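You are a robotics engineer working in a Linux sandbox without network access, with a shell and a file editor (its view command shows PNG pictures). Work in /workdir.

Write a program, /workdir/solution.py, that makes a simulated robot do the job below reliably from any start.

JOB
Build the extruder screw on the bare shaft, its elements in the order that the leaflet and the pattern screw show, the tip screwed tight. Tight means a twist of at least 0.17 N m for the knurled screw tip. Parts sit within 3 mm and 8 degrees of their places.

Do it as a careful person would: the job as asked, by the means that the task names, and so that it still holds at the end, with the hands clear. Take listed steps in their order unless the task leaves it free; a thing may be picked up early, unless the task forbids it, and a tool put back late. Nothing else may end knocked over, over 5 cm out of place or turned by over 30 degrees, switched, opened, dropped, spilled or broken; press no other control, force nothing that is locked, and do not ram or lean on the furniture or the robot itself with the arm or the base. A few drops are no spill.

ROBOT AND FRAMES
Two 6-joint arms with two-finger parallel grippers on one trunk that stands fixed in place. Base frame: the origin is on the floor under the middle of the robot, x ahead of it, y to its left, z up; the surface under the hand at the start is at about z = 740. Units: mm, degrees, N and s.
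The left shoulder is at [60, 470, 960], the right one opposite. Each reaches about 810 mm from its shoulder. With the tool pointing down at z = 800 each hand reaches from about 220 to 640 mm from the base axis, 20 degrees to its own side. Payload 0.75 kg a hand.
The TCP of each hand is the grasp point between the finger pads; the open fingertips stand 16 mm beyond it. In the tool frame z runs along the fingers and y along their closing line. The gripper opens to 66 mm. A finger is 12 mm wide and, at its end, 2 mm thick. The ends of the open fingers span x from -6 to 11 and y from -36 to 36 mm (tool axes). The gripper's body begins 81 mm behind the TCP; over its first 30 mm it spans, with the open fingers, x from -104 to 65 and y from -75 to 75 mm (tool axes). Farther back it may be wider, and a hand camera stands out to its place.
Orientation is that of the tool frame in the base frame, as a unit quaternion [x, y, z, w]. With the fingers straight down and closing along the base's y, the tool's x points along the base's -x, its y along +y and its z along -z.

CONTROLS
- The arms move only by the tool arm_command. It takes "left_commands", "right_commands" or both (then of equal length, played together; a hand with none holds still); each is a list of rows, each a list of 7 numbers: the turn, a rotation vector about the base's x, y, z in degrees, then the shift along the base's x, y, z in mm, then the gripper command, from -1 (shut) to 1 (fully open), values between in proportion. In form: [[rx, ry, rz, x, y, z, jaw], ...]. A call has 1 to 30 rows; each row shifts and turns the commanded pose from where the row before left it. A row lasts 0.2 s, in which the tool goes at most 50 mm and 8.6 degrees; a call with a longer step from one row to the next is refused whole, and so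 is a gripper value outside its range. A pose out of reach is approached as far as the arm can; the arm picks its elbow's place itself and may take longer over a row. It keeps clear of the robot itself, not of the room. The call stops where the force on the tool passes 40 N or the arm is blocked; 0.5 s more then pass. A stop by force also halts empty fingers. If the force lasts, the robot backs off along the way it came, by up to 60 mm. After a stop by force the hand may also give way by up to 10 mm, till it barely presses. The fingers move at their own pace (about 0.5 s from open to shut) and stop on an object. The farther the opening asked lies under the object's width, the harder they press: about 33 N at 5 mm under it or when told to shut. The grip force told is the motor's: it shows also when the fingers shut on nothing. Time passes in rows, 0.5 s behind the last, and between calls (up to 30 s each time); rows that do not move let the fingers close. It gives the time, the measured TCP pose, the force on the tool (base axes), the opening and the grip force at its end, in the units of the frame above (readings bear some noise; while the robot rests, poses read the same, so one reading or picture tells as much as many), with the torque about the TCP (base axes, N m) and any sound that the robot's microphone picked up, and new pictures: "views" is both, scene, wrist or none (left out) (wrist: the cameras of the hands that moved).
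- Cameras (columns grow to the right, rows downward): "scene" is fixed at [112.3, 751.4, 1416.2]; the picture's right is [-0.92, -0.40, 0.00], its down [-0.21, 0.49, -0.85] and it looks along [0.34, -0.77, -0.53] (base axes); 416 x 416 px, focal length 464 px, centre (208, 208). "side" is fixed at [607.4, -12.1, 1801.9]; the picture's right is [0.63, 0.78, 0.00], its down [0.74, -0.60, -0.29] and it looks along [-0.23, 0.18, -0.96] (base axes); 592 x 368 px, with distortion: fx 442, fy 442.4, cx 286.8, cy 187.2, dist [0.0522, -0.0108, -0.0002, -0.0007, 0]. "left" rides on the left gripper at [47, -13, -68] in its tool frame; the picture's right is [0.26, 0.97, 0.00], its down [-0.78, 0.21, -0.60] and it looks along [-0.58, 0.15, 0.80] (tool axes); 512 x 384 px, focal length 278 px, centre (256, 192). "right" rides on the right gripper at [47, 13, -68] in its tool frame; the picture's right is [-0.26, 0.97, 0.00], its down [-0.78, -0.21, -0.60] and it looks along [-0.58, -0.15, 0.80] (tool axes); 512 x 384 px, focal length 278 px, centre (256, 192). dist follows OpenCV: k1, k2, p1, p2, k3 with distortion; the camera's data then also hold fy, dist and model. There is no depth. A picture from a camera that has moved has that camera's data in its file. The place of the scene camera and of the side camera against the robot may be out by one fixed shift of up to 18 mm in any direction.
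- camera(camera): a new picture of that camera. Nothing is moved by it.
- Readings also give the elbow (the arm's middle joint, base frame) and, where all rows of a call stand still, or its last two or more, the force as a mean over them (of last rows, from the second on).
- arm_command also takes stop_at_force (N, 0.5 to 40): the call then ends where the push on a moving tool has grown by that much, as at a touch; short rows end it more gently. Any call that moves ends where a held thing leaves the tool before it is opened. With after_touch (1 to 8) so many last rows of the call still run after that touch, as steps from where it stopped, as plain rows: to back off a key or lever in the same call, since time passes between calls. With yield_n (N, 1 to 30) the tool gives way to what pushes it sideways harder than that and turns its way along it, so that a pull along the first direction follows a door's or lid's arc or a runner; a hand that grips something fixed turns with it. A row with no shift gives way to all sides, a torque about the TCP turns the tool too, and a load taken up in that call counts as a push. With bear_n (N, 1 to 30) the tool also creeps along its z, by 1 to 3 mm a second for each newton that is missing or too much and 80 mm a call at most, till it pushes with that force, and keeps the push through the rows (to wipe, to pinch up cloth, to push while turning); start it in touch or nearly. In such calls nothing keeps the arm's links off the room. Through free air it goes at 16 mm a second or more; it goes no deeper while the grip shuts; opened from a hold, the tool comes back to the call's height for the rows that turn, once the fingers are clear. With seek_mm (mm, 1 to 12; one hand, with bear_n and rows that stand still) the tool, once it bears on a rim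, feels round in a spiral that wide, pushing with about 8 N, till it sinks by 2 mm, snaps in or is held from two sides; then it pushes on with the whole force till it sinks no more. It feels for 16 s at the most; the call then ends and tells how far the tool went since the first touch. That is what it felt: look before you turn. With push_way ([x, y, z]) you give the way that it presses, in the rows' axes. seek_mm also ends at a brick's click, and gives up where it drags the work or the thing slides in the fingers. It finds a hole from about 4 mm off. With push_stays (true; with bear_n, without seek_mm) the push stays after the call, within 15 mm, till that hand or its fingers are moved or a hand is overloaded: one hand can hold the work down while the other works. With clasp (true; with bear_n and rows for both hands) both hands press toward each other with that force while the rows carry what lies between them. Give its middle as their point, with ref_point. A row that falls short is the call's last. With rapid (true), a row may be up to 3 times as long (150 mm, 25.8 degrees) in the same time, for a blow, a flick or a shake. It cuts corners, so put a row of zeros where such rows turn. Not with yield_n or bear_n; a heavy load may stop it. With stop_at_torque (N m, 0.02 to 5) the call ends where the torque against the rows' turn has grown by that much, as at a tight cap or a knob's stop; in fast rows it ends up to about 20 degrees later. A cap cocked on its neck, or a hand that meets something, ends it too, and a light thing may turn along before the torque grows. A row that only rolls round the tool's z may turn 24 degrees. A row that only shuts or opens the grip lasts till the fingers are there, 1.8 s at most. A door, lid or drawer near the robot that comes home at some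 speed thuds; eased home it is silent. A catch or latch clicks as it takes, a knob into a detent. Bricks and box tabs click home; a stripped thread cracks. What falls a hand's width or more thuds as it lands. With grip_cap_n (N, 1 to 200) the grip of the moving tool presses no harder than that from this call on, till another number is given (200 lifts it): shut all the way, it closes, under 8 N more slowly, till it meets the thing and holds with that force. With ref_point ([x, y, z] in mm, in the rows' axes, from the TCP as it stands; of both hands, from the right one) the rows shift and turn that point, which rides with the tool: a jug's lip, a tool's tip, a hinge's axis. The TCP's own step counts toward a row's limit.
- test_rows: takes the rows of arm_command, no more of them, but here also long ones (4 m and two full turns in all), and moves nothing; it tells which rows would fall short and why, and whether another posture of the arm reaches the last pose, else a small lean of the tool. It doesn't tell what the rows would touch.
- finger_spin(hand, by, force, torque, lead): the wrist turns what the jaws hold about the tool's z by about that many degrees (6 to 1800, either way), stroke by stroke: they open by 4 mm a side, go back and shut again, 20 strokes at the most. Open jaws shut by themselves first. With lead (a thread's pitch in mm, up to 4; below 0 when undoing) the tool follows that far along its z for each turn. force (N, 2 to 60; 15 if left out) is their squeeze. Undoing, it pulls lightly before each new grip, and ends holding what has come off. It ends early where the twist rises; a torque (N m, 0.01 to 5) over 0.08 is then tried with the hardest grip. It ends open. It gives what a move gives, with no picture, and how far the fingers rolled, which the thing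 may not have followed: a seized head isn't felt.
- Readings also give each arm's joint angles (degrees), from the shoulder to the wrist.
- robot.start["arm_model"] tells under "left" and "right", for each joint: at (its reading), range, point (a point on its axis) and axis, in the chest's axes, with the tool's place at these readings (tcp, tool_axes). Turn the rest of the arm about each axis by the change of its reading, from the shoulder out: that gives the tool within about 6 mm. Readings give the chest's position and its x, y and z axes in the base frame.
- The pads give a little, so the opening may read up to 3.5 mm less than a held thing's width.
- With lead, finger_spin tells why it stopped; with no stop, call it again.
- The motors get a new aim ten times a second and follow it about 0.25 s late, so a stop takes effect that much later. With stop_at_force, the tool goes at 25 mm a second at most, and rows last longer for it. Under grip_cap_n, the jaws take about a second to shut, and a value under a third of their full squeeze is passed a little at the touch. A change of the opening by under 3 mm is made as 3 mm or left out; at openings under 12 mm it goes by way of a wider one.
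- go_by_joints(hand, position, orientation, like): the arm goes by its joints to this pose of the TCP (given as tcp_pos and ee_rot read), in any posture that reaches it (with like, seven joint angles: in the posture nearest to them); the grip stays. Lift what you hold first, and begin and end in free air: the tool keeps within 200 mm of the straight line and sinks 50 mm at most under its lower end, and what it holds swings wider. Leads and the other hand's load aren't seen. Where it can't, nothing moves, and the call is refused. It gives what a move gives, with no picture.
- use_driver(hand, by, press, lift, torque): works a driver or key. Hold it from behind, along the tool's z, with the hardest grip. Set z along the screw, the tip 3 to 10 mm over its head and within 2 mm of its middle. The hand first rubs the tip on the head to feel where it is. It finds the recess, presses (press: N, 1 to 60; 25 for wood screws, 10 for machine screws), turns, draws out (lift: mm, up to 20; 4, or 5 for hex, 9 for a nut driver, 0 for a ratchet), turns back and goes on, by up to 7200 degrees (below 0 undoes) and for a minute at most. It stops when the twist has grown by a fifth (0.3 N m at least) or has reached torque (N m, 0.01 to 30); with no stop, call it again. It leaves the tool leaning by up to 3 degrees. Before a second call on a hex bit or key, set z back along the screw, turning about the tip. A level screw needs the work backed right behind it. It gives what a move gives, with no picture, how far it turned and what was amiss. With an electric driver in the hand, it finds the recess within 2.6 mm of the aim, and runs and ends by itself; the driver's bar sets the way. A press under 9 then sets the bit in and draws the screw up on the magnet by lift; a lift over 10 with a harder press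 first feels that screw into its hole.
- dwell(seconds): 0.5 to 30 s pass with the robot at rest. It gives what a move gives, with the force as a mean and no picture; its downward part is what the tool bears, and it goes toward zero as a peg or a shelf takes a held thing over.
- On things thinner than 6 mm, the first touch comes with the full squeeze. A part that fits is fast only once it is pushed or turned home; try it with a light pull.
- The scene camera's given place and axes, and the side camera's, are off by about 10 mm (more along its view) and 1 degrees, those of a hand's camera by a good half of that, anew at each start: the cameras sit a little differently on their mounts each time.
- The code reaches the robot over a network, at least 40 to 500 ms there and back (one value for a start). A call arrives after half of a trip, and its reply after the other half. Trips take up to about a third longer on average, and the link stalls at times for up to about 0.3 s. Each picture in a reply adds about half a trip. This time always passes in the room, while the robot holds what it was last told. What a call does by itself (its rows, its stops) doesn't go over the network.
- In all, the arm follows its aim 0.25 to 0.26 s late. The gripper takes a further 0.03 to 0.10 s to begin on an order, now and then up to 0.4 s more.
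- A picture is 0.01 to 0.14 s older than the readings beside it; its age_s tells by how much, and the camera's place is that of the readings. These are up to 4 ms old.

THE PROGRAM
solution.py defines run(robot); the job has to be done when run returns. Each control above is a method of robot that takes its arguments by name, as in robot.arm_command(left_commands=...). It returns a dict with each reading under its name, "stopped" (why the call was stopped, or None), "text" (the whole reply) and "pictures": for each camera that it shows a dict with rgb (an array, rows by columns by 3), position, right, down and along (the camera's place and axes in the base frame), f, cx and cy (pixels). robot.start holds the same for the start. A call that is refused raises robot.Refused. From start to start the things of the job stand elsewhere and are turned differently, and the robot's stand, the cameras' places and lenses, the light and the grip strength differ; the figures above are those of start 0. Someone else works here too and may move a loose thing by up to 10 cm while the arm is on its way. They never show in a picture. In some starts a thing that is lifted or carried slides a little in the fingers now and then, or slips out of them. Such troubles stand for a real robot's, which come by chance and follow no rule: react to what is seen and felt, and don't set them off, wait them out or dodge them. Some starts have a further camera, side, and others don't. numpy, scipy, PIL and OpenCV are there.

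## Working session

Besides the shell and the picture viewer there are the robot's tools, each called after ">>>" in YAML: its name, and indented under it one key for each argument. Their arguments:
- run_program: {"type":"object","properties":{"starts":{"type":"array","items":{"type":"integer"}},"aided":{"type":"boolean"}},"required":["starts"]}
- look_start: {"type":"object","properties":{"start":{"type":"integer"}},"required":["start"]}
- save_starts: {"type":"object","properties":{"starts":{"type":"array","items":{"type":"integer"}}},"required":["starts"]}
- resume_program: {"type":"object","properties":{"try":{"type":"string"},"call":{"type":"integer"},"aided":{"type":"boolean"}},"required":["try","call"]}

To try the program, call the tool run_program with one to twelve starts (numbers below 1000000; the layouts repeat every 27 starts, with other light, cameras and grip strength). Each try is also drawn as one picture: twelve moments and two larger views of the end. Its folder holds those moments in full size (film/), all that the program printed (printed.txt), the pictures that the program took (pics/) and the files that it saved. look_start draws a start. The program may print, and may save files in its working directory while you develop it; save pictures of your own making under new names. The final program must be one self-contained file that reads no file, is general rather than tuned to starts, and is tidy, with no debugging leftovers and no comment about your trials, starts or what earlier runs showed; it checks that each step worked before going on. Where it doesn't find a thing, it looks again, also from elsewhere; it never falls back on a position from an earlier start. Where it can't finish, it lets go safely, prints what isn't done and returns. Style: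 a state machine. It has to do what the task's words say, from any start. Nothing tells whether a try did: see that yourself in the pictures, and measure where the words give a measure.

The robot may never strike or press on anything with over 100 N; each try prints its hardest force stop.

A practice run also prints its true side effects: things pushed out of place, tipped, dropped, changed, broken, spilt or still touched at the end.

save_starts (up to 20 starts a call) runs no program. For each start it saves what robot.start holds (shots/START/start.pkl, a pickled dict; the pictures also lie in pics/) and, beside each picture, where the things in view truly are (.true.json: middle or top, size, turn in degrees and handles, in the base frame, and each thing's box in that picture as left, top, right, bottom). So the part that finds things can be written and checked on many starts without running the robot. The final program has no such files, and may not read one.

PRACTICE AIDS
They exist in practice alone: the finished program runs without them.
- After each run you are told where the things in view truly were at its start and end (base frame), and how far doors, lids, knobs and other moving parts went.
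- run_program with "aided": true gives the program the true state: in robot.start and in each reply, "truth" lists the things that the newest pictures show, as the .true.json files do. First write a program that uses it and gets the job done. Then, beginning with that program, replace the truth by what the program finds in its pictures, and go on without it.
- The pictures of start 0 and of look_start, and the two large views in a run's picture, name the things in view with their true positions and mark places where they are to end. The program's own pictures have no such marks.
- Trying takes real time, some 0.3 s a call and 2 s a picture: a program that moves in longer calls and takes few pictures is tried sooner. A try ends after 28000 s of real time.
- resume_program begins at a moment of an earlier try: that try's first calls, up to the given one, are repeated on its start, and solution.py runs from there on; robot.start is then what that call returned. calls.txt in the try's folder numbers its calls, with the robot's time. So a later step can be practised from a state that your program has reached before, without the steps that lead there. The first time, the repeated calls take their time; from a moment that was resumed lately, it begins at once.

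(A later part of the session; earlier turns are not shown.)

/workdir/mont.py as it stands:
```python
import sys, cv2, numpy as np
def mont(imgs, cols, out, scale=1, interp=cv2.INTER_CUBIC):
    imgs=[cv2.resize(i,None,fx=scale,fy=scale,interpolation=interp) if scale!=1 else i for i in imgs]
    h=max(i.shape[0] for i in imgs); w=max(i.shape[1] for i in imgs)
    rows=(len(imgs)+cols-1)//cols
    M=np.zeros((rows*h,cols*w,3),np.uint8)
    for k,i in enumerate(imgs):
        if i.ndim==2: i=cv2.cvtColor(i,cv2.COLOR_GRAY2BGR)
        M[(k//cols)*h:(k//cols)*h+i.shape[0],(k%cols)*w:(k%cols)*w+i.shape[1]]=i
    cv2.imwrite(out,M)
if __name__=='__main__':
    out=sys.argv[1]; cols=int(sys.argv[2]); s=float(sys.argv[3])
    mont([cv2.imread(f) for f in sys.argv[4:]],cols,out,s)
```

View /workdir/tmp/a.png

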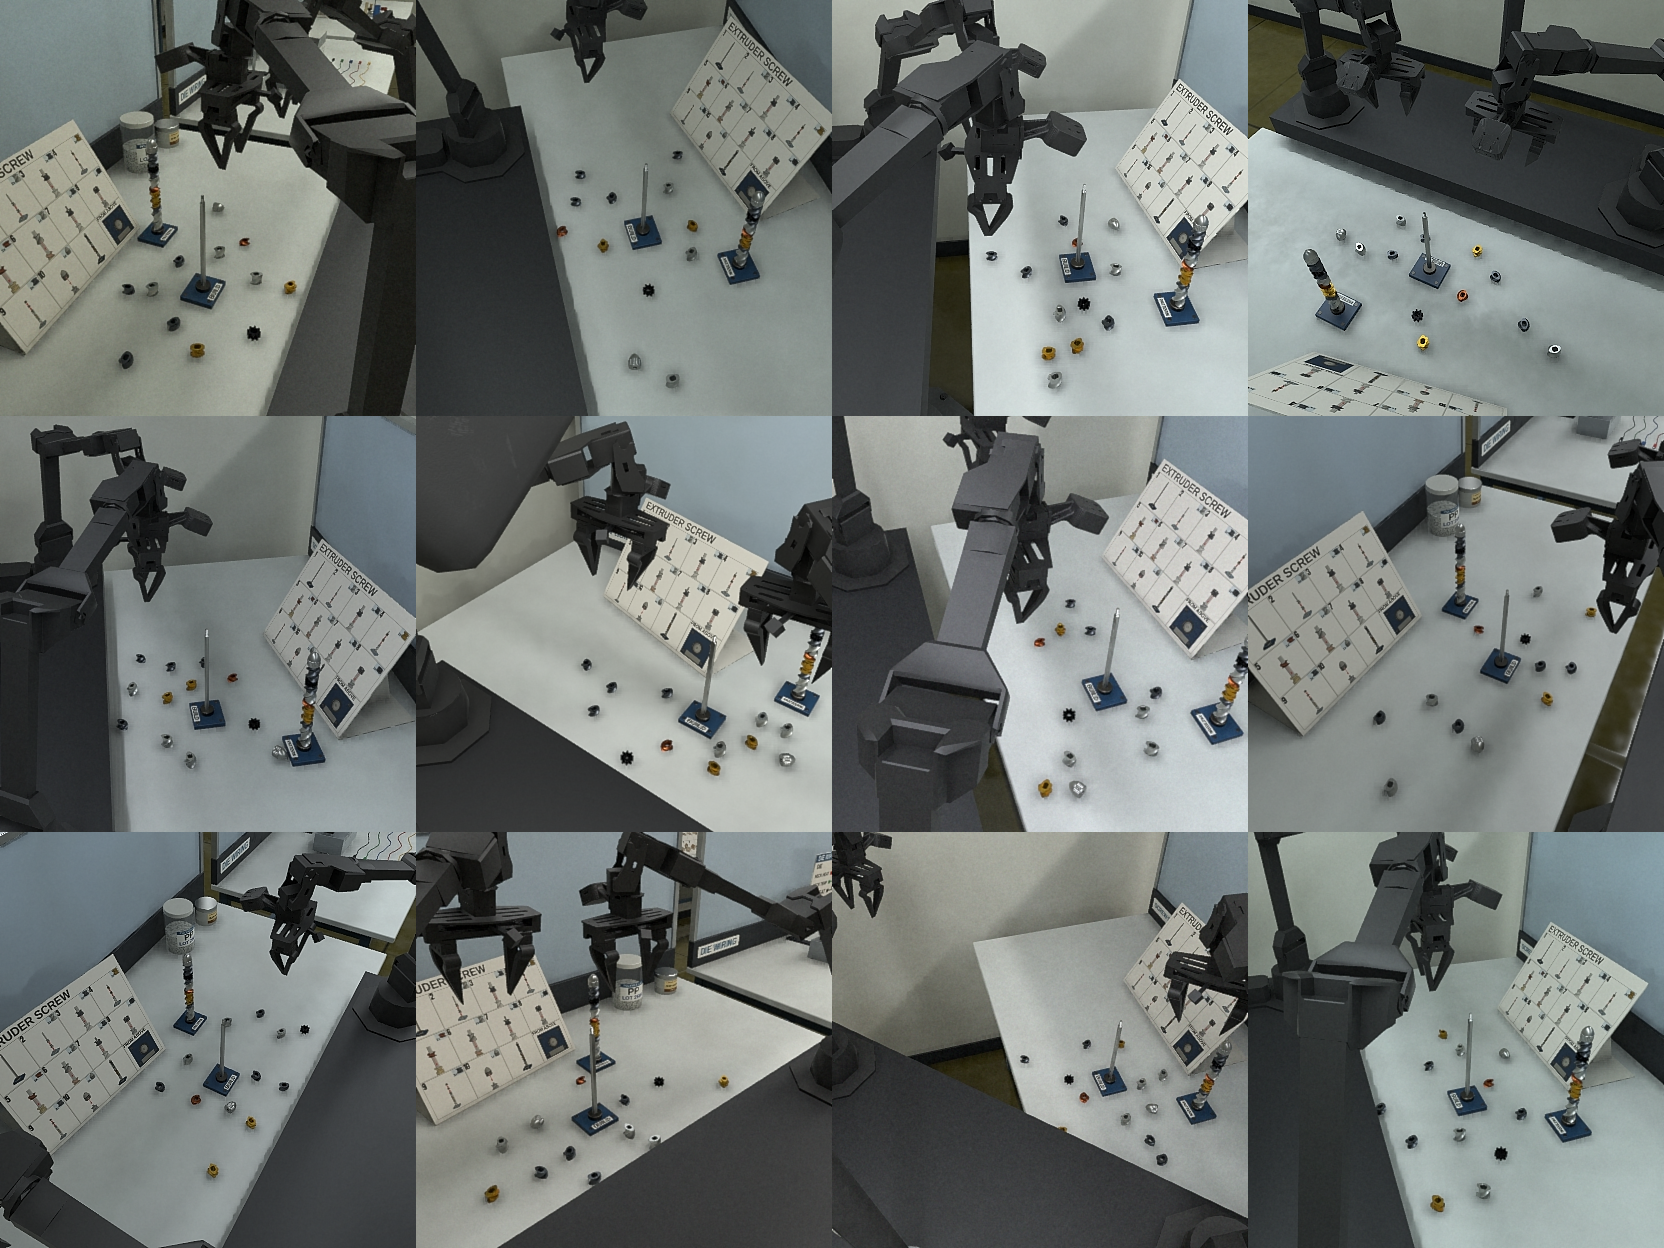

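```bash
cd /workdir; python3 mont.py tmp/a.png 4 0.75 shots/{0,1,2,3,4,5,6,7,8,9,10,11,12,13,14,15,16,17,18,19,20,21,22,23,24,25,26,27}/pics/000_side.png
cat shots/21/pics/*.true.json | python3 -c "
import sys,re
s=sys.stdin.read()
for m in re.finditer(r'\{\"name\": \"leaflet.*?\}',s): print(m.group(0))"
python3 - <<'E'
import json,glob,collections,pickle
import numpy as np, matplotlib
E
python3 - <<'E'
import json,glob,collections,pickle
for s in [22,7,2]:
    T={}
    for f in glob.glob(f'/workdir/shots/{s}/pics/*.true.json'):
        for t in json.load(open(f))['things']:
            T[(t['name'],tuple(t['centre']))]=t
    for t in T.values(): print(s,t)
for s in range(27):
    d=pickle.load(open(f'/workdir/shots/{s}/start.pkl','rb'))
    print(s,d['left_tcp_pos'],d['right_tcp_pos'],d['left_ee_rot'],d['chest position'],[ (c,p['rgb'].shape[:2],p['f'],p.get('dist') is not None) for c,p in d['pictures'].items()])
E
```

```text
{"name": "leaflet", "centre": [665.0, 265.0, 873.0], "size": [420.0, 193.0, 265.0], "yaw": -89.0, "tilt": 0, "foot_top_z": [740.0, 1005.0], "box": [50, 172, 339, 384]}
{"name": "leaflet", "centre": [665.0, 265.0, 873.0], "size": [420.0, 193.0, 265.0], "yaw": -89.0, "tilt": 0, "foot_top_z": [740.0, 1005.0]}
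{"name": "leaflet", "centre": [665.0, 265.0, 873.0], "size": [420.0, 193.0, 265.0], "yaw": -89.0, "tilt": 0, "foot_top_z": [740.0, 1005.0], "box": [160, 79, 289, 225]}
{"name": "leaflet", "centre": [665.0, 265.0, 873.0], "size": [420.0, 193.0, 265.0], "yaw": -89.0, "tilt": 0, "foot_top_z": [740.0, 1005.0], "box": [298, -6, 468, 197]}
22 {'name': 'feed element', 'centre': [456.0, 190.0, 752.0], 'size': [25.0, 25.0, 24.0], 'yaw': 158.0, 'tilt': 0, 'foot_top_z': [740.0, 764.0], 'box': [300, 138, 315, 156]}
22 {'name': 'feed element', 'centre': [391.0, -466.0, 752.0], 'size': [25.0, 25.0, 24.0], 'yaw': -83.0, 'tilt': 0, 'foot_top_z': [740.0, 764.0]}
22 {'name': 'metering element', 'centre': [282.0, -213.0, 748.0], 'size': [25.0, 25.0, 16.0], 'yaw': 86.0, 'tilt': 0, 'foot_top_z': [740.0, 756.0]}
22 {'name': 'kneading block', 'centre': [547.0, -151.0, 750.0], 'size': [25.0, 25.0, 20.0], 'yaw': -33.0, 'tilt': 0, 'foot_top_z': [740.0, 760.0]}
22 {'name': 'kneading block', 'centre': [324.0, -579.0, 750.0], 'size': [25.0, 25.0, 20.0], 'yaw': -64.0, 'tilt': 0, 'foot_top_z': [740.0, 760.0]}
22 {'name': 'reverse element', 'centre': [347.0, -6.0, 746.0], 'size': [25.0, 25.0, 12.0], 'yaw': 3.0, 'tilt': 0, 'foot_top_z': [740.0, 752.0], 'box': [199, 35, 217, 57]}
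22 {'name': 'feed element', 'centre': [332.0, -90.0, 752.0], 'size': [25.0, 25.0, 24.0], 'yaw': 44.0, 'tilt': 0, 'foot_top_z': [740.0, 764.0], 'box': [135, 3, 158, 28]}
22 {'name': 'metering element', 'centre': [535.0, -65.0, 748.0], 'size': [25.0, 25.0, 16.0], 'yaw': 18.0, 'tilt': 0, 'foot_top_z': [740.0, 756.0], 'box': [150, 137, 165, 154]}
22 {'name': 'toothed mixer', 'centre': [350.0, -283.0, 747.0], 'size': [25.0, 25.0, 14.0], 'yaw': 19.0, 'tilt': 0, 'foot_top_z': [740.0, 754.0]}
22 {'name': 'metering element', 'centre': [276.0, -27.0, 748.0], 'size': [25.0, 25.0, 16.0], 'yaw': -53.0, 'tilt': 0, 'foot_top_z': [740.0, 756.0]}
22 {'name': 'metering element', 'centre': [287.0, -272.0, 748.0], 'size': [25.0, 25.0, 16.0], 'yaw': -148.0, 'tilt': 0, 'foot_top_z': [740.0, 756.0]}
22 {'name': 'knurled screw tip', 'centre': [401.0, -38.0, 752.0], 'size': [24.0, 24.0, 29.0], 'yaw': -138.0, 'tilt': 90, 'foot_top_z': [740.0, 764.0], 'box': [172, 69, 193, 91]}
7 {'name': 'feed element', 'centre': [547.0, 371.0, 752.0], 'size': [25.0, 25.0, 24.0], 'yaw': -70.0, 'tilt': 0, 'foot_top_z': [740.0, 764.0], 'box': [323, 208, 338, 221]}
7 {'name': 'feed element', 'centre': [579.0, 163.0, 752.0], 'size': [25.0, 25.0, 24.0], 'yaw': 24.0, 'tilt': 0, 'foot_top_z': [740.0, 764.0], 'box': [223, 200, 236, 218]}
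7 {'name': 'metering element', 'centre': [344.0, -67.0, 748.0], 'size': [25.0, 25.0, 16.0], 'yaw': 99.0, 'tilt': 0, 'foot_top_z': [740.0, 756.0], 'box': [90, 44, 114, 64]}
7 {'name': 'kneading block', 'centre': [361.0, 43.0, 750.0], 'size': [25.0, 25.0, 20.0], 'yaw': 147.0, 'tilt': 0, 'foot_top_z': [740.0, 760.0], 'box': [170, 76, 188, 95]}
7 {'name': 'kneading block', 'centre': [358.0, -268.0, 750.0], 'size': [25.0, 25.0, 20.0], 'yaw': -158.0, 'tilt': 0, 'foot_top_z': [740.0, 760.0]}
7 {'name': 'reverse element', 'centre': [587.0, -82.0, 746.0], 'size': [25.0, 25.0, 12.0], 'yaw': 13.0, 'tilt': 0, 'foot_top_z': [740.0, 752.0]}
7 {'name': 'feed element', 'centre': [508.0, -277.0, 752.0], 'size': [25.0, 25.0, 24.0], 'yaw': 66.0, 'tilt': 0, 'foot_top_z': [740.0, 764.0]}
7 {'name': 'metering element', 'centre': [655.0, 251.0, 748.0], 'size': [25.0, 25.0, 16.0], 'yaw': -73.0, 'tilt': 0, 'foot_top_z': [740.0, 756.0], 'box': [255, 235, 267, 245]}
7 {'name': 'toothed mixer', 'centre': [471.0, -104.0, 747.0], 'size': [25.0, 25.0, 14.0], 'yaw': -99.0, 'tilt': 0, 'foot_top_z': [740.0, 754.0]}
7 {'name': 'metering element', 'centre': [408.0, -39.0, 748.0], 'size': [25.0, 25.0, 16.0], 'yaw': -108.0, 'tilt': 0, 'foot_top_z': [740.0, 756.0], 'box': [113, 95, 134, 112]}
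7 {'name': 'metering element', 'centre': [500.0, 192.0, 748.0], 'size': [25.0, 25.0, 16.0], 'yaw': 111.0, 'tilt': 0, 'foot_top_z': [740.0, 756.0], 'box': [246, 172, 260, 185]}
7 {'name': 'knurled screw tip', 'centre': [441.0, 216.0, 752.0], 'size': [24.0, 24.0, 29.0], 'yaw': 127.0, 'tilt': 90, 'foot_top_z': [740.0, 764.0], 'box': [264, 149, 282, 165]}
2 {'name': 'feed element', 'centre': [428.0, -79.0, 752.0], 'size': [25.0, 25.0, 24.0], 'yaw': -94.0, 'tilt': 0, 'foot_top_z': [740.0, 764.0]}
2 {'name': 'feed element', 'centre': [572.0, 26.0, 752.0], 'size': [25.0, 25.0, 24.0], 'yaw': 159.0, 'tilt': 0, 'foot_top_z': [740.0, 764.0], 'box': [200, 196, 214, 213]}
2 {'name': 'metering element', 'centre': [521.0, -111.0, 748.0], 'size': [25.0, 25.0, 16.0], 'yaw': 70.0, 'tilt': 0, 'foot_top_z': [740.0, 756.0]}
2 {'name': 'kneading block', 'centre': [392.0, -167.0, 750.0], 'size': [25.0, 25.0, 20.0], 'yaw': 179.0, 'tilt': 0, 'foot_top_z': [740.0, 760.0], 'box': [75, 84, 95, 106]}
2 {'name': 'kneading block', 'centre': [448.0, -157.0, 750.0], 'size': [25.0, 25.0, 20.0], 'yaw': 46.0, 'tilt': 0, 'foot_top_z': [740.0, 760.0]}
2 {'name': 'reverse element', 'centre': [507.0, 130.0, 746.0], 'size': [25.0, 25.0, 12.0], 'yaw': -151.0, 'tilt': 0, 'foot_top_z': [740.0, 752.0], 'box': [259, 173, 272, 188]}
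2 {'name': 'feed element', 'centre': [395.0, -224.0, 752.0], 'size': [25.0, 25.0, 24.0], 'yaw': 23.0, 'tilt': 0, 'foot_top_z': [740.0, 764.0], 'box': [31, 80, 56, 102]}
2 {'name': 'metering element', 'centre': [486.0, 211.0, 748.0], 'size': [25.0, 25.0, 16.0], 'yaw': 109.0, 'tilt': 0, 'foot_top_z': [740.0, 756.0], 'box': [302, 170, 318, 183]}
2 {'name': 'toothed mixer', 'centre': [483.0, -57.0, 747.0], 'size': [25.0, 25.0, 14.0], 'yaw': -96.0, 'tilt': 0, 'foot_top_z': [740.0, 754.0], 'box': [154, 149, 171, 165]}
2 {'name': 'metering element', 'centre': [301.0, 107.0, 748.0], 'size': [25.0, 25.0, 16.0], 'yaw': 168.0, 'tilt': 0, 'foot_top_z': [740.0, 756.0], 'box': [266, 49, 284, 70]}
2 {'name': 'metering element', 'centre': [374.0, 47.0, 748.0], 'size': [25.0, 25.0, 16.0], 'yaw': -134.0, 'tilt': 0, 'foot_top_z': [740.0, 756.0], 'box': [220, 95, 237, 113]}
2 {'name': 'knurled screw tip', 'centre': [610.0, 175.0, 752.0], 'size': [24.0, 24.0, 29.0], 'yaw': -65.0, 'tilt': 90, 'foot_top_z': [740.0, 764.0], 'box': [271, 219, 286, 232]}
0 [302.9, 182.9, 1117.4] [283.9, -52.0, 1116.6] [0.002, 1.0, 0.005, -0.004] [-0.0, 0.0, 959.9] [('scene', (416, 416), 463.7, False), ('right', (384, 512), 278.1, False), ('left', (384, 512), 278.1, False), ('side', (368, 592), 442.0, True)]
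1 [306.1, 352.8, 1118.5] [300.7, -470.5, 1157.0] [0.001, 1.0, 0.002, -0.006] [-0.0, -0.2, 960.0] [('scene', (416, 416), 563.3, False), ('right', (384, 512), 278.1, False), ('left', (384, 512), 278.1, False), ('side', (368, 592), 503.7, True)]
2 [284.7, 49.6, 1116.4] [303.3, -181.7, 1117.5] [0.002, 1.0, 0.007, -0.004] [0.1, -0.0, 960.0] [('scene', (416, 416), 473.1, False), ('right', (384, 512), 278.1, False), ('left', (384, 512), 278.1, False), ('side', (368, 592), 503.7, True)]
3 [306.7, 176.7, 1118.0] [277.5, -79.4, 1116.4] [0.002, 1.0, 0.005, -0.003] [0.0, 0.1, 959.9] [('scene', (416, 416), 404.3, False), ('right', (384, 512), 278.1, False), ('left', (384, 512), 278.1, False), ('side', (368, 592), 503.7, True)]
4 [264.2, 117.9, 1117.5] [271.9, -97.0, 1117.2] [0.002, 1.0, 0.007, -0.004] [0.1, -0.0, 960.0] [('scene', (416, 416), 571.5, False), ('right', (384, 512), 278.1, False), ('left', (384, 512), 278.1, False), ('side', (368, 592), 503.7, True)]
5 [284.1, 210.5, 1143.5] [280.9, -67.4, 1116.7] [0.002, 1.0, 0.004, -0.005] [-0.1, -0.0, 960.0] [('scene', (416, 416), 494.2, False), ('right', (384, 512), 278.1, False), ('left', (384, 512), 278.1, False), ('side', (368, 592), 494.9, True)]
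6 [297.8, 190.7, 1144.2] [279.0, -75.3, 1117.2] [0.002, 1.0, 0.005, -0.005] [0.0, -0.2, 960.1] [('scene', (416, 416), 495.3, False), ('right', (384, 512), 278.1, False), ('left', (384, 512), 278.1, False), ('side', (368, 592), 388.8, True)]
7 [265.2, 115.9, 1117.5] [258.8, -127.6, 1117.6] [0.002, 1.0, 0.006, -0.003] [0.0, 0.0, 960.0] [('scene', (416, 416), 476.5, False), ('right', (384, 512), 278.1, False), ('left', (384, 512), 278.1, False), ('side', (368, 592), 417.7, True)]
8 [397.0, 470.2, 1111.8] [290.1, -201.5, 1117.6] [0.001, 1.0, -0.001, -0.007] [0.1, 0.0, 960.0] [('scene', (416, 416), 457.8, False), ('right', (384, 512), 278.1, False), ('left', (384, 512), 278.1, False), ('side', (368, 592), 503.7, True)]
9 [303.0, 183.2, 1154.3] [284.1, -54.1, 1116.8] [0.002, 1.0, 0.006, -0.005] [-0.2, -0.1, 960.2] [('scene', (416, 416), 447.4, False), ('right', (384, 512), 278.1, False), ('left', (384, 512), 278.1, False), ('side', (368, 592), 404.7, True)]
10 [300.5, 469.6, 1157.1] [299.8, -291.6, 1158.3] [0.0, 1.0, 0.0, -0.005] [0.0, 0.1, 960.0] [('scene', (416, 416), 417.4, False), ('right', (384, 512), 278.1, False), ('left', (384, 512), 278.1, False), ('side', (368, 592), 503.7, True)]
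11 [324.6, 264.0, 1117.9] [275.7, -84.1, 1116.5] [0.001, 1.0, 0.004, -0.005] [0.1, -0.0, 959.9] [('scene', (416, 416), 438.5, False), ('right', (384, 512), 278.1, False), ('left', (384, 512), 278.1, False), ('side', (368, 592), 493.1, True)]
12 [284.6, 48.3, 1116.2] [261.6, -123.4, 1117.6] [0.003, 1.0, 0.007, -0.004] [0.1, -0.0, 960.2] [('scene', (416, 416), 496.3, False), ('right', (384, 512), 278.1, False), ('left', (384, 512), 278.1, False), ('side', (368, 592), 503.7, True)]
13 [299.0, 189.9, 1141.8] [300.9, -470.6, 1157.1] [0.001, 1.0, 0.006, -0.004] [0.0, -0.0, 959.9] [('scene', (416, 416), 486.1, False), ('right', (384, 512), 278.1, False), ('left', (384, 512), 278.1, False), ('side', (368, 592), 503.7, True)]
14 [277.1, 80.4, 1116.7] [257.7, -131.0, 1117.8] [0.003, 1.0, 0.007, -0.004] [0.0, 0.0, 960.0] [('scene', (416, 416), 452.8, False), ('right', (384, 512), 278.1, False), ('left', (384, 512), 278.1, False), ('side', (368, 592), 465.7, True)]
15 [312.7, 164.7, 1117.2] [262.0, -121.8, 1117.1] [0.002, 1.0, 0.005, -0.005] [-0.2, -0.0, 960.0] [('scene', (416, 416), 571.5, False), ('right', (384, 512), 278.1, False), ('left', (384, 512), 278.1, False), ('side', (368, 592), 455.8, True)]
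16 [295.1, 195.3, 1139.6] [286.4, -39.5, 1118.4] [0.001, 1.0, 0.006, -0.004] [-0.1, 0.1, 959.9] [('scene', (416, 416), 571.5, False), ('right', (384, 512), 278.1, False), ('left', (384, 512), 278.1, False), ('side', (368, 592), 369.5, True)]
17 [272.1, 97.5, 1116.6] [313.2, -164.3, 1117.2] [0.002, 1.0, 0.007, -0.004] [0.0, -0.0, 960.1] [('scene', (416, 416), 451.9, False), ('right', (384, 512), 278.1, False), ('left', (384, 512), 278.1, False), ('side', (368, 592), 503.7, True)]
18 [275.3, 223.1, 1148.0] [300.7, -470.8, 1157.0] [0.001, 1.0, 0.004, -0.004] [-0.1, -0.1, 960.0] [('scene', (416, 416), 571.5, False), ('right', (384, 512), 278.1, False), ('left', (384, 512), 278.1, False), ('side', (368, 592), 503.7, True)]
19 [293.9, 197.4, 1117.6] [284.7, -47.8, 1115.9] [0.001, 1.0, 0.005, -0.004] [-0.0, 0.1, 960.0] [('scene', (416, 416), 474.5, False), ('right', (384, 512), 278.1, False), ('left', (384, 512), 278.1, False), ('side', (368, 592), 478.4, True)]
20 [300.9, 186.1, 1118.0] [301.0, -470.5, 1157.4] [0.001, 1.0, 0.005, -0.005] [0.0, 0.1, 959.9] [('scene', (416, 416), 423.3, False), ('right', (384, 512), 278.1, False), ('left', (384, 512), 278.1, False), ('side', (368, 592), 465.8, True)]
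21 [329.3, 258.3, 1117.7] [300.8, -469.5, 1157.0] [0.0, 1.0, 0.004, -0.005] [0.1, -0.0, 960.0] [('scene', (416, 416), 443.1, False), ('right', (384, 512), 278.1, False), ('left', (384, 512), 278.1, False), ('side', (368, 592), 503.7, True)]
22 [282.0, 62.5, 1116.0] [255.7, -134.7, 1146.1] [0.003, 1.0, 0.008, -0.004] [0.1, -0.2, 960.0] [('scene', (416, 416), 408.7, False), ('right', (384, 512), 278.1, False), ('left', (384, 512), 278.1, False), ('side', (368, 592), 368.9, True)]
23 [320.7, 268.5, 1117.8] [283.8, -55.6, 1116.6] [0.001, 1.0, 0.004, -0.005] [0.2, -0.0, 960.2] [('scene', (416, 416), 453.3, False), ('right', (384, 512), 278.1, False), ('left', (384, 512), 278.1, False), ('side', (368, 592), 425.0, True)]
24 [313.6, 163.0, 1117.0] [282.6, -60.9, 1116.6] [0.002, 1.0, 0.006, -0.006] [-0.0, 0.1, 960.1] [('scene', (416, 416), 477.6, False), ('right', (384, 512), 278.1, False), ('left', (384, 512), 278.1, False), ('side', (368, 592), 503.7, True)]
25 [279.9, 72.7, 1116.7] [307.4, -175.2, 1117.1] [0.002, 1.0, 0.007, -0.004] [-0.0, -0.1, 959.9] [('scene', (416, 416), 408.4, False), ('right', (384, 512), 278.1, False), ('left', (384, 512), 278.1, False), ('side', (368, 592), 411.8, True)]
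26 [284.1, 52.7, 1116.3] [300.1, -187.4, 1118.1] [0.003, 1.0, 0.007, -0.003] [0.1, -0.0, 960.1] [('scene', (416, 416), 473.6, False), ('right', (384, 512), 278.1, False), ('left', (384, 512), 278.1, False), ('side', (368, 592), 409.6, True)]Traceback (most recent call last):
  File "<stdin>", line 2, in <module>
ModuleNotFoundError: No module named 'matplotlib'
```

View /workdir/tmp/a.png

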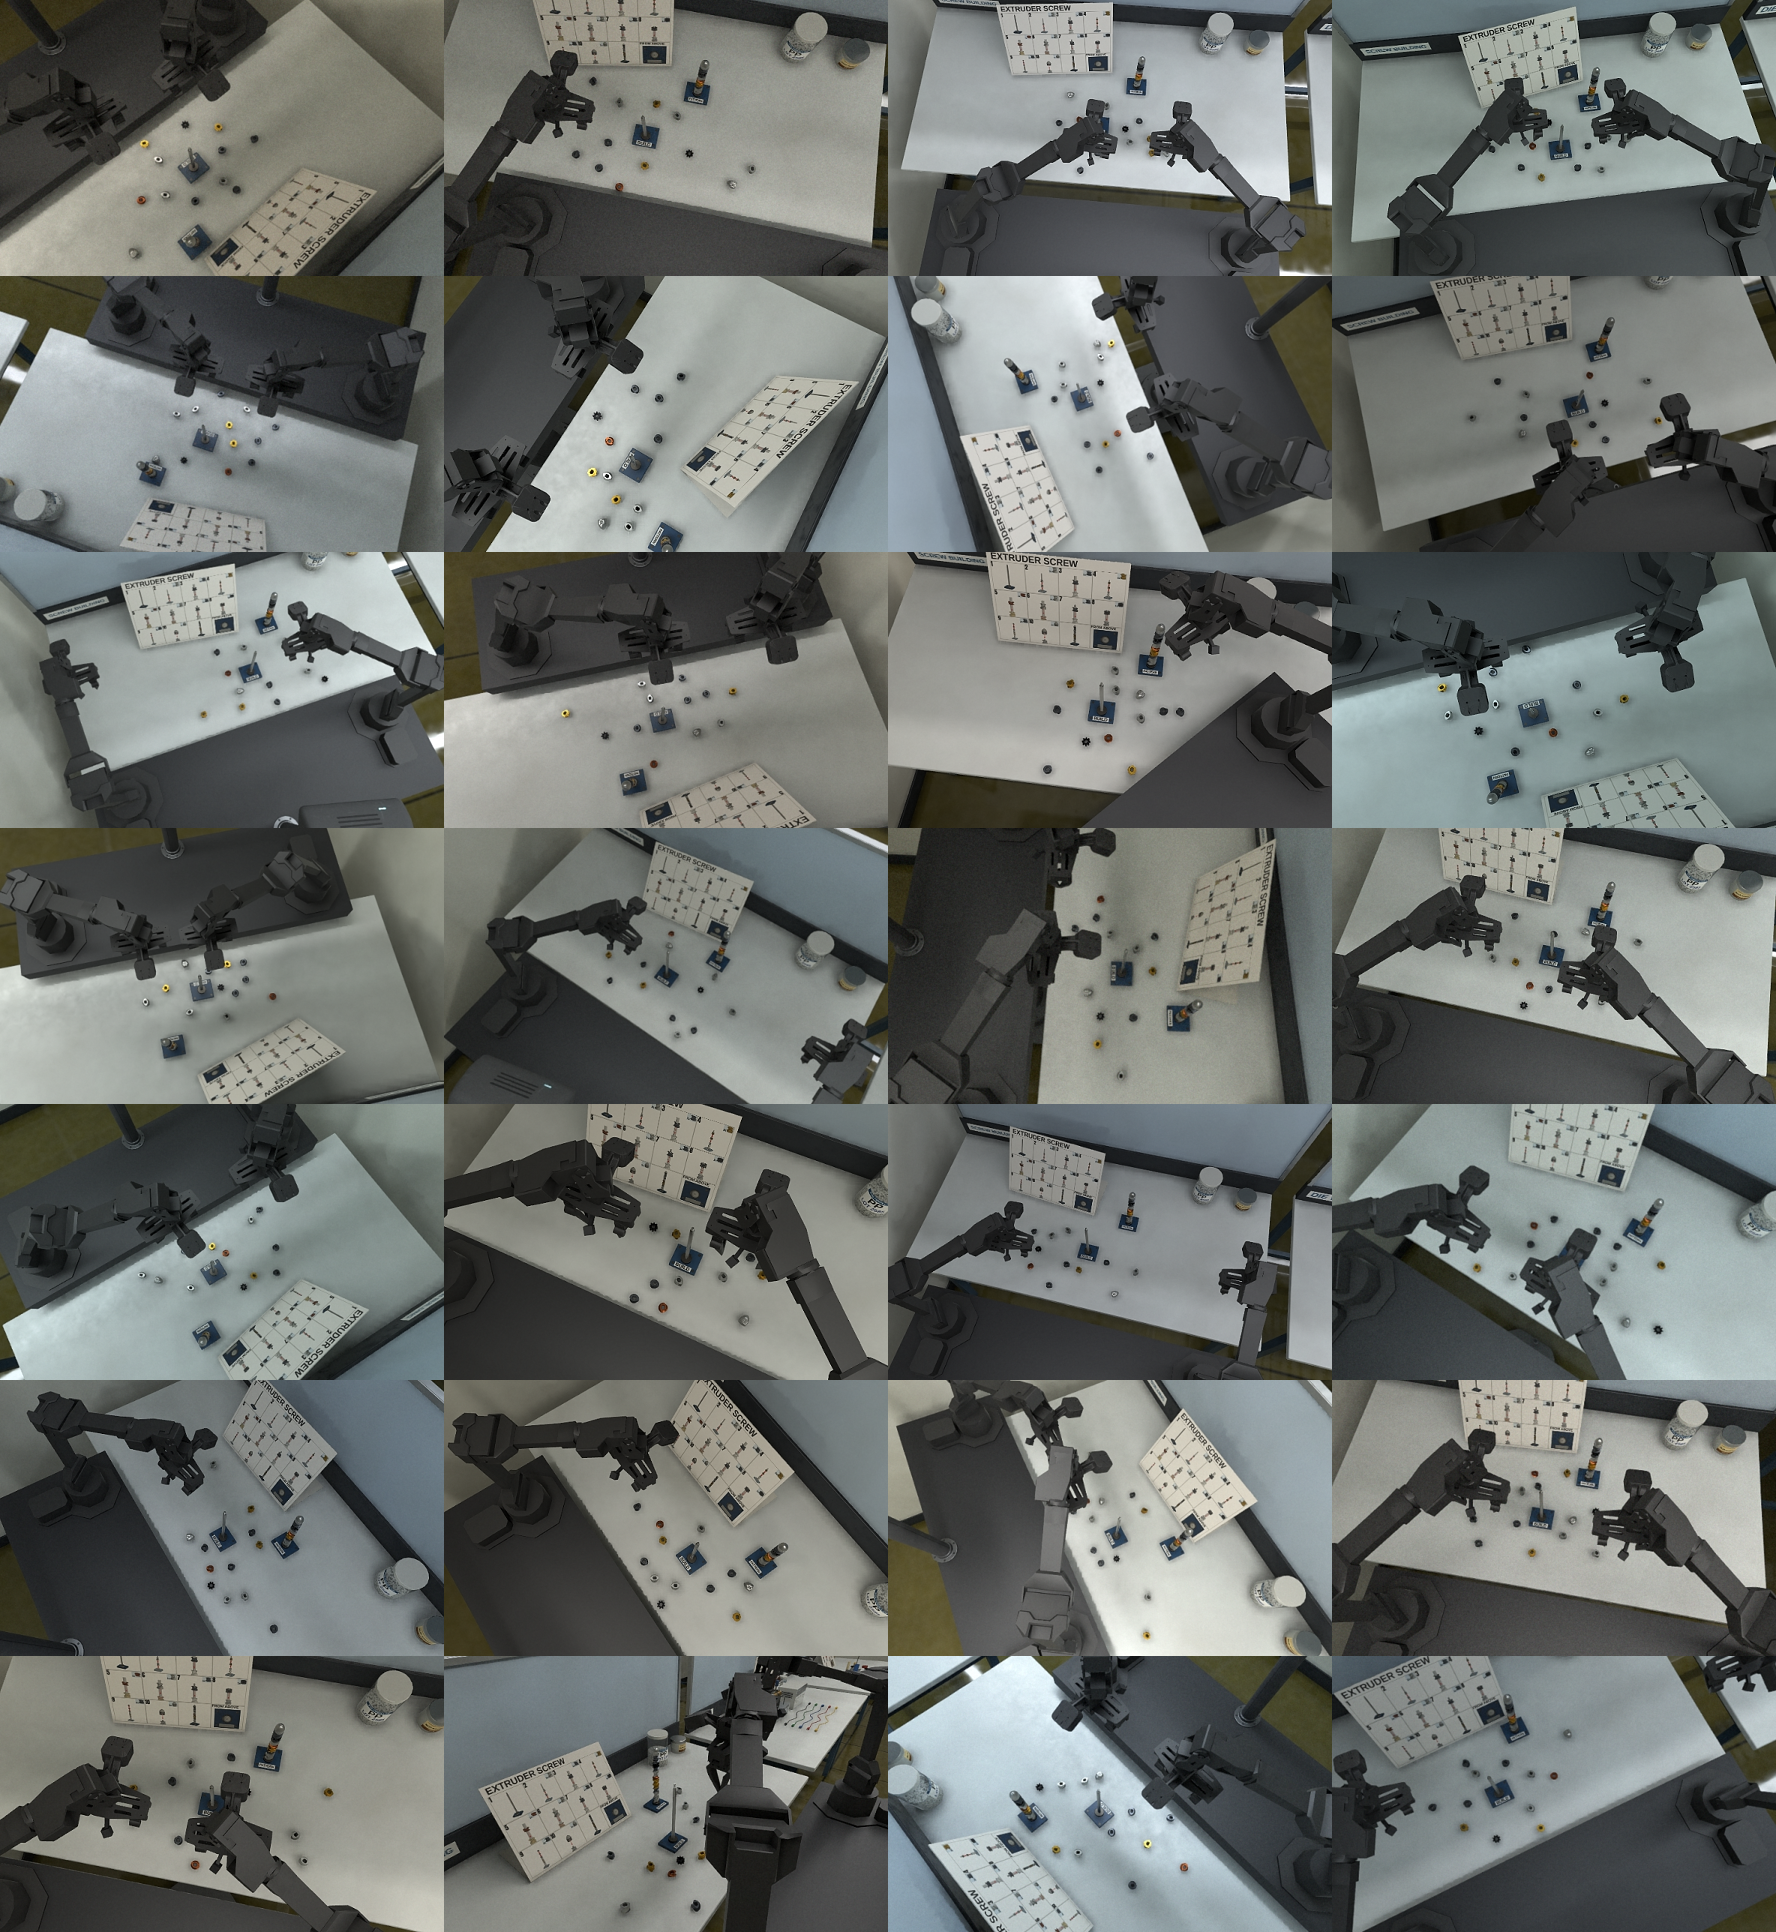

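```bash
cd /workdir; cat > lib0.py <<'E'
import numpy as np, cv2, pickle, time
from scipy.spatial.transform import Rotation as Rot
DOWN=np.array([[-1,0,0],[0,1,0],[0,0,-1.]])
def rz(a): return Rot.from_euler('z',a,degrees=True).as_matrix()
def ry(a): return Rot.from_euler('y',a,degrees=True).as_matrix()
def rx(a): return Rot.from_euler('x',a,degrees=True).as_matrix()
LOG=[]
class Arm:
    def __init__(s,robot,h):
        s.r=robot; s.h=h; s.last=robot.start; s.jaw=1.0
        s.cp=s.p.copy(); s.cR=s.R.copy()
    @property
    def p(s): return np.array(s.last[s.h+'_tcp_pos'],float)
    @property
    def R(s): return Rot.from_quat(s.last[s.h+'_ee_rot']).as_matrix()
    def send(s,rows,**k):
        k.setdefault('views','none')
        s.last=s.r.arm_command(**{s.h+'_commands':[[float(v) for v in r] for r in rows]},**k)
        LOG.append((s.h,rows,k,s.last))
        return s.last
    def move(s,p,R=None,step=30,rstep=7,hold=0,**k):
        R=s.cR if R is None else R
        d=np.array(p,float)-s.cp; w=np.degrees(Rot.from_matrix(R@s.cR.T).as_rotvec())
        n=int(max(1,np.ceil(np.linalg.norm(d)/step),np.ceil(np.linalg.norm(w)/rstep)))
        rows=[list(w/n)+list(d/n)+[s.jaw]]*n+[[0]*6+[s.jaw]]*hold
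        for i in range(0,len(rows),30): s.send(rows[i:i+30],**k)
        s.cp=np.array(p,float); s.cR=R
        e=np.degrees(Rot.from_matrix(s.R@s.cR.T).as_rotvec())
        print(s.h,'cmd',np.round(s.cp,1),'err',np.round(s.p-s.cp,1),'rot',np.round(e,1),'F',s.last[s.h+'_wrist_force'],s.last['stopped'],'j',s.last[s.h+'_joint angles'])
    def pic(s,cam=None):
        r=s.r.camera(camera=cam or s.h); LOG.append((s.h,'camera',cam,r)); return r['pictures'][cam or s.h]
def save():
    pickle.dump(LOG,open('log.pkl','wb'))
E
cat > ex1.py <<'E'
def run(robot):
    L=Arm(robot,'left'); Rr=Arm(robot,'right')
    print(robot.start['truth'])
    for i in range(3):
        L.move(L.cp,hold=1)
    print(L.last['text'])
    Rr.move([300,-300,1100],DOWN)
    L.move([420,300,1080],DOWN@np.eye(3)); L.pic()
    L.move([480,300,1040],ry(-20)@DOWN); L.pic()
    L.move([540,330,1000],ry(-20)@DOWN); L.pic()
    L.move([540,220,1000],ry(-20)@DOWN); L.pic()
    L.move([540,330,920],ry(-20)@DOWN); L.pic()
    L.move([520,220,900],ry(-20)@DOWN); L.pic()
    L.move([500,150,860],ry(-10)@DOWN); L.pic()
    L.move([443,315,860],DOWN); L.pic()
    L.move([443,315,790],DOWN); L.pic()
    L.move([443,315,810],ry(30)@DOWN); L.pic()
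    L.move([337,249,810],ry(30)@DOWN); L.pic()
    L.move([337,249,790],DOWN); L.pic()
    L.move([337,349,1100],DOWN); r=robot.camera(camera='left'); print(r['text'], r.keys())
    Rr.move([470,-150,1000],rz(30)@ry(-40)@DOWN); Rr.pic()
    Rr.move([490,-140,900],rz(30)@ry(-45)@DOWN); Rr.pic()
    Rr.move([490,-140,830],rz(30)@ry(-45)@DOWN); Rr.pic()
    Rr.move([474,-197,830],DOWN); Rr.pic()
    Rr.move([474,-197,790],DOWN); Rr.pic()
    Rr.move([403,-23,800],DOWN); Rr.pic()
    Rr.move([366,-90,790],DOWN); Rr.pic()
    Rr.move([366,-90,1050],DOWN); Rr.pic()
    save()
E
cat lib0.py ex1.py > solution.py
```

```text
(no output)
```

>>> run_program:
  starts: [0]
  aided: true

```text
start 0: the program ran to its end; ended at 42 s after 46 calls; force stops 0; side effects: none; picture: runs/003_start0/film.png
truly, at the start (base frame, mm): feed element middle [485.0, 143.0, 752.0], turned -129.0 degrees; feed element middle [300.0, 29.0, 752.0], turned 28.0 degrees; metering element middle [443.0, 315.0, 748.0], turned -72.0 degrees; kneading block middle [337.0, 249.0, 750.0], turned 27.0 degrees; kneading block middle [227.0, 26.0, 750.0], turned 66.0 degrees; reverse element middle [366.0, -90.0, 746.0], turned 53.0 degrees; feed element middle [403.0, -23.0, 752.0], turned -144.0 degrees; metering element middle [404.0, 208.0, 748.0], turned -106.0 degrees; toothed mixer middle [258.0, 171.0, 747.0], turned 8.0 degrees; metering element middle [476.0, 37.0, 748.0], turned 91.0 degrees; metering element middle [533.0, 159.0, 748.0], turned -173.0 degrees; knurled screw tip middle [474.0, -197.0, 752.0], turned -162.0 degrees
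truly, at the end (base frame, mm): feed element middle [485.0, 143.0, 752.0], turned -129.0 degrees; feed element middle [300.0, 29.0, 752.0], turned 28.0 degrees; metering element middle [443.0, 315.0, 748.0], turned -72.0 degrees; kneading block middle [337.0, 249.0, 750.0], turned 27.0 degrees; kneading block middle [227.0, 26.0, 750.0], turned 66.0 degrees; reverse element middle [366.0, -90.0, 746.0], turned 53.0 degrees; feed element middle [403.0, -23.0, 752.0], turned -144.0 degrees; metering element middle [404.0, 208.0, 748.0], turned -106.0 degrees; toothed mixer middle [258.0, 171.0, 747.0], turned 8.0 degrees; metering element middle [476.0, 37.0, 748.0], turned 91.0 degrees; metering element middle [533.0, 159.0, 748.0], turned -173.0 degrees; knurled screw tip middle [474.0, -197.0, 752.0], turned -162.0 degrees; leaflet middle [716.0, 162.0, 873.0], turned -89.0 degrees
[-9.7, 5.9, -4.0] None j [31.0, 24.7, 0.0, 69.4, -10.1, 69.1, 32.7]
left cmd [540. 330. 920.] err [-2.2  2.7 -9.2] rot [ 0.   1.4 -0.1] F [11.3, -3.8, -2.1] None j [18.3, 20.6, 0.0, 93.0, -7.6, 49.0, 22.3]
left cmd [520. 220. 900.] err [-5.   2.3 -1.5] rot [-0.3  0.4 -0.4] F [-7.7, 4.9, 0.0] None j [32.4, 25.7, 0.0, 87.4, -12.9, 50.7, 38.7]
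left cmd [500. 150. 860.] err [-4.8  4.5 -0.7] rot [ 0.1  0.  -0.2] F [-9.4, 6.9, 0.0] None j [38.2, 37.3, 0.0, 73.4, -7.0, 61.6, 41.0]
left cmd [443. 315. 860.] err [-1.6  1.  -5.6] rot [0.1 0.8 0. ] F [8.5, -3.1, -3.7] None j [21.9, 21.0, 0.0, 102.2, 0.3, 57.6, 21.7]
left cmd [443. 315. 790.] err [-1.3  0.6  5.6] rot [-0.5 -0.1 -0.1] F [0.7, 0.0, 3.1] None j [21.9, 27.4, 0.0, 105.4, 0.4, 47.1, 21.5]
left cmd [443. 315. 810.] err [-4.8  2.1  0.7] rot [-0.   0.   0.4] F [-8.9, 3.4, 1.6] None j [17.6, 42.4, 0.0, 79.2, 9.0, 87.2, 15.2]
left cmd [337. 249. 810.] err [-4.   3.6 -3.4] rot [0.5 0.9 0.4] F [8.9, -4.4, -3.9] None j [30.2, 32.7, 0.0, 99.6, 15.2, 75.6, 23.1]
left cmd [337. 249. 790.] err [-4.7  3.5 -2.3] rot [0.3 0.8 0.1] F [6.2, -5.5, -4.1] None j [38.4, 20.7, 0.0, 120.0, 0.5, 40.2, 38.1]
left cmd [ 337.  349. 1100.] err [-0.7 -0.5 -4.2] rot [-0.2  1.   0. ] F [1.4, -0.1, -3.9] None j [23.3, -10.0, 0.0, 94.3, 0.6, 96.6, 23.3]
taken dict_keys(['stopped', 'text', 'taken', 'truth', 'pictures'])
right cmd [ 470. -150. 1000.] err [-4.4 -3.   3.1] rot [0.6 1.  0.4] F [-1.4, -1.9, 1.6] None j [40.0, 8.5, 0.0, 99.1, -9.5, 33.7, 16.0]
right cmd [ 490. -140.  900.] err [-2.9 -1.8  6.9] rot [0.6 0.7 0.6] F [0.9, 1.4, 3.5] None j [39.7, 19.3, 0.0, 106.3, -30.4, 11.6, 37.0]
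right cmd [ 490. -140.  830.] err [-1.1 -1.9  8.1] rot [ 1.3  0.8 -0.3] F [0.2, 0.6, 1.2] None j [39.6, 28.0, 0.0, 108.5, -100.9, 5.9, 109.0]
right cmd [ 474. -197.  830.] err [13.5 53.1  5.2] rot [ 12.5 -42.8  28.6] F [-2.2, -1.3, 2.3] None j [39.4, 28.0, 0.0, 108.6, -95.0, 5.6, 102.0]
right cmd [ 474. -197.  790.] err [11.8 51.6  3.5] rot [ 12.5 -42.1  28. ] F [-2.6, -2.1, 3.8] None j [39.5, 33.8, 0.0, 108.6, -133.3, 7.9, 141.4]
right cmd [403. -23. 800.] err [10.9 48.8 -0.7] rot [ 11.9 -42.3  28.5] F [-4.0, -9.2, 2.6] None j [61.0, 44.5, 0.0, 84.3, -60.7, 23.4, 82.2]
right cmd [366. -90. 790.] err [13.5 49.4 -9.1] rot [ 11.1 -41.9  28.1] F [4.4, 8.0, -7.4] None j [60.9, 37.2, 0.0, 104.6, -90.2, 20.6, 114.3]
right cmd [ 366.  -90. 1050.] err [ 17.   54.2 -15.5] rot [ 10.7 -41.4  28.6] F [0.3, 0.8, -5.0] None j [60.8, 13.3, 0.0, 87.4, -29.3, 45.5, 45.3]
```

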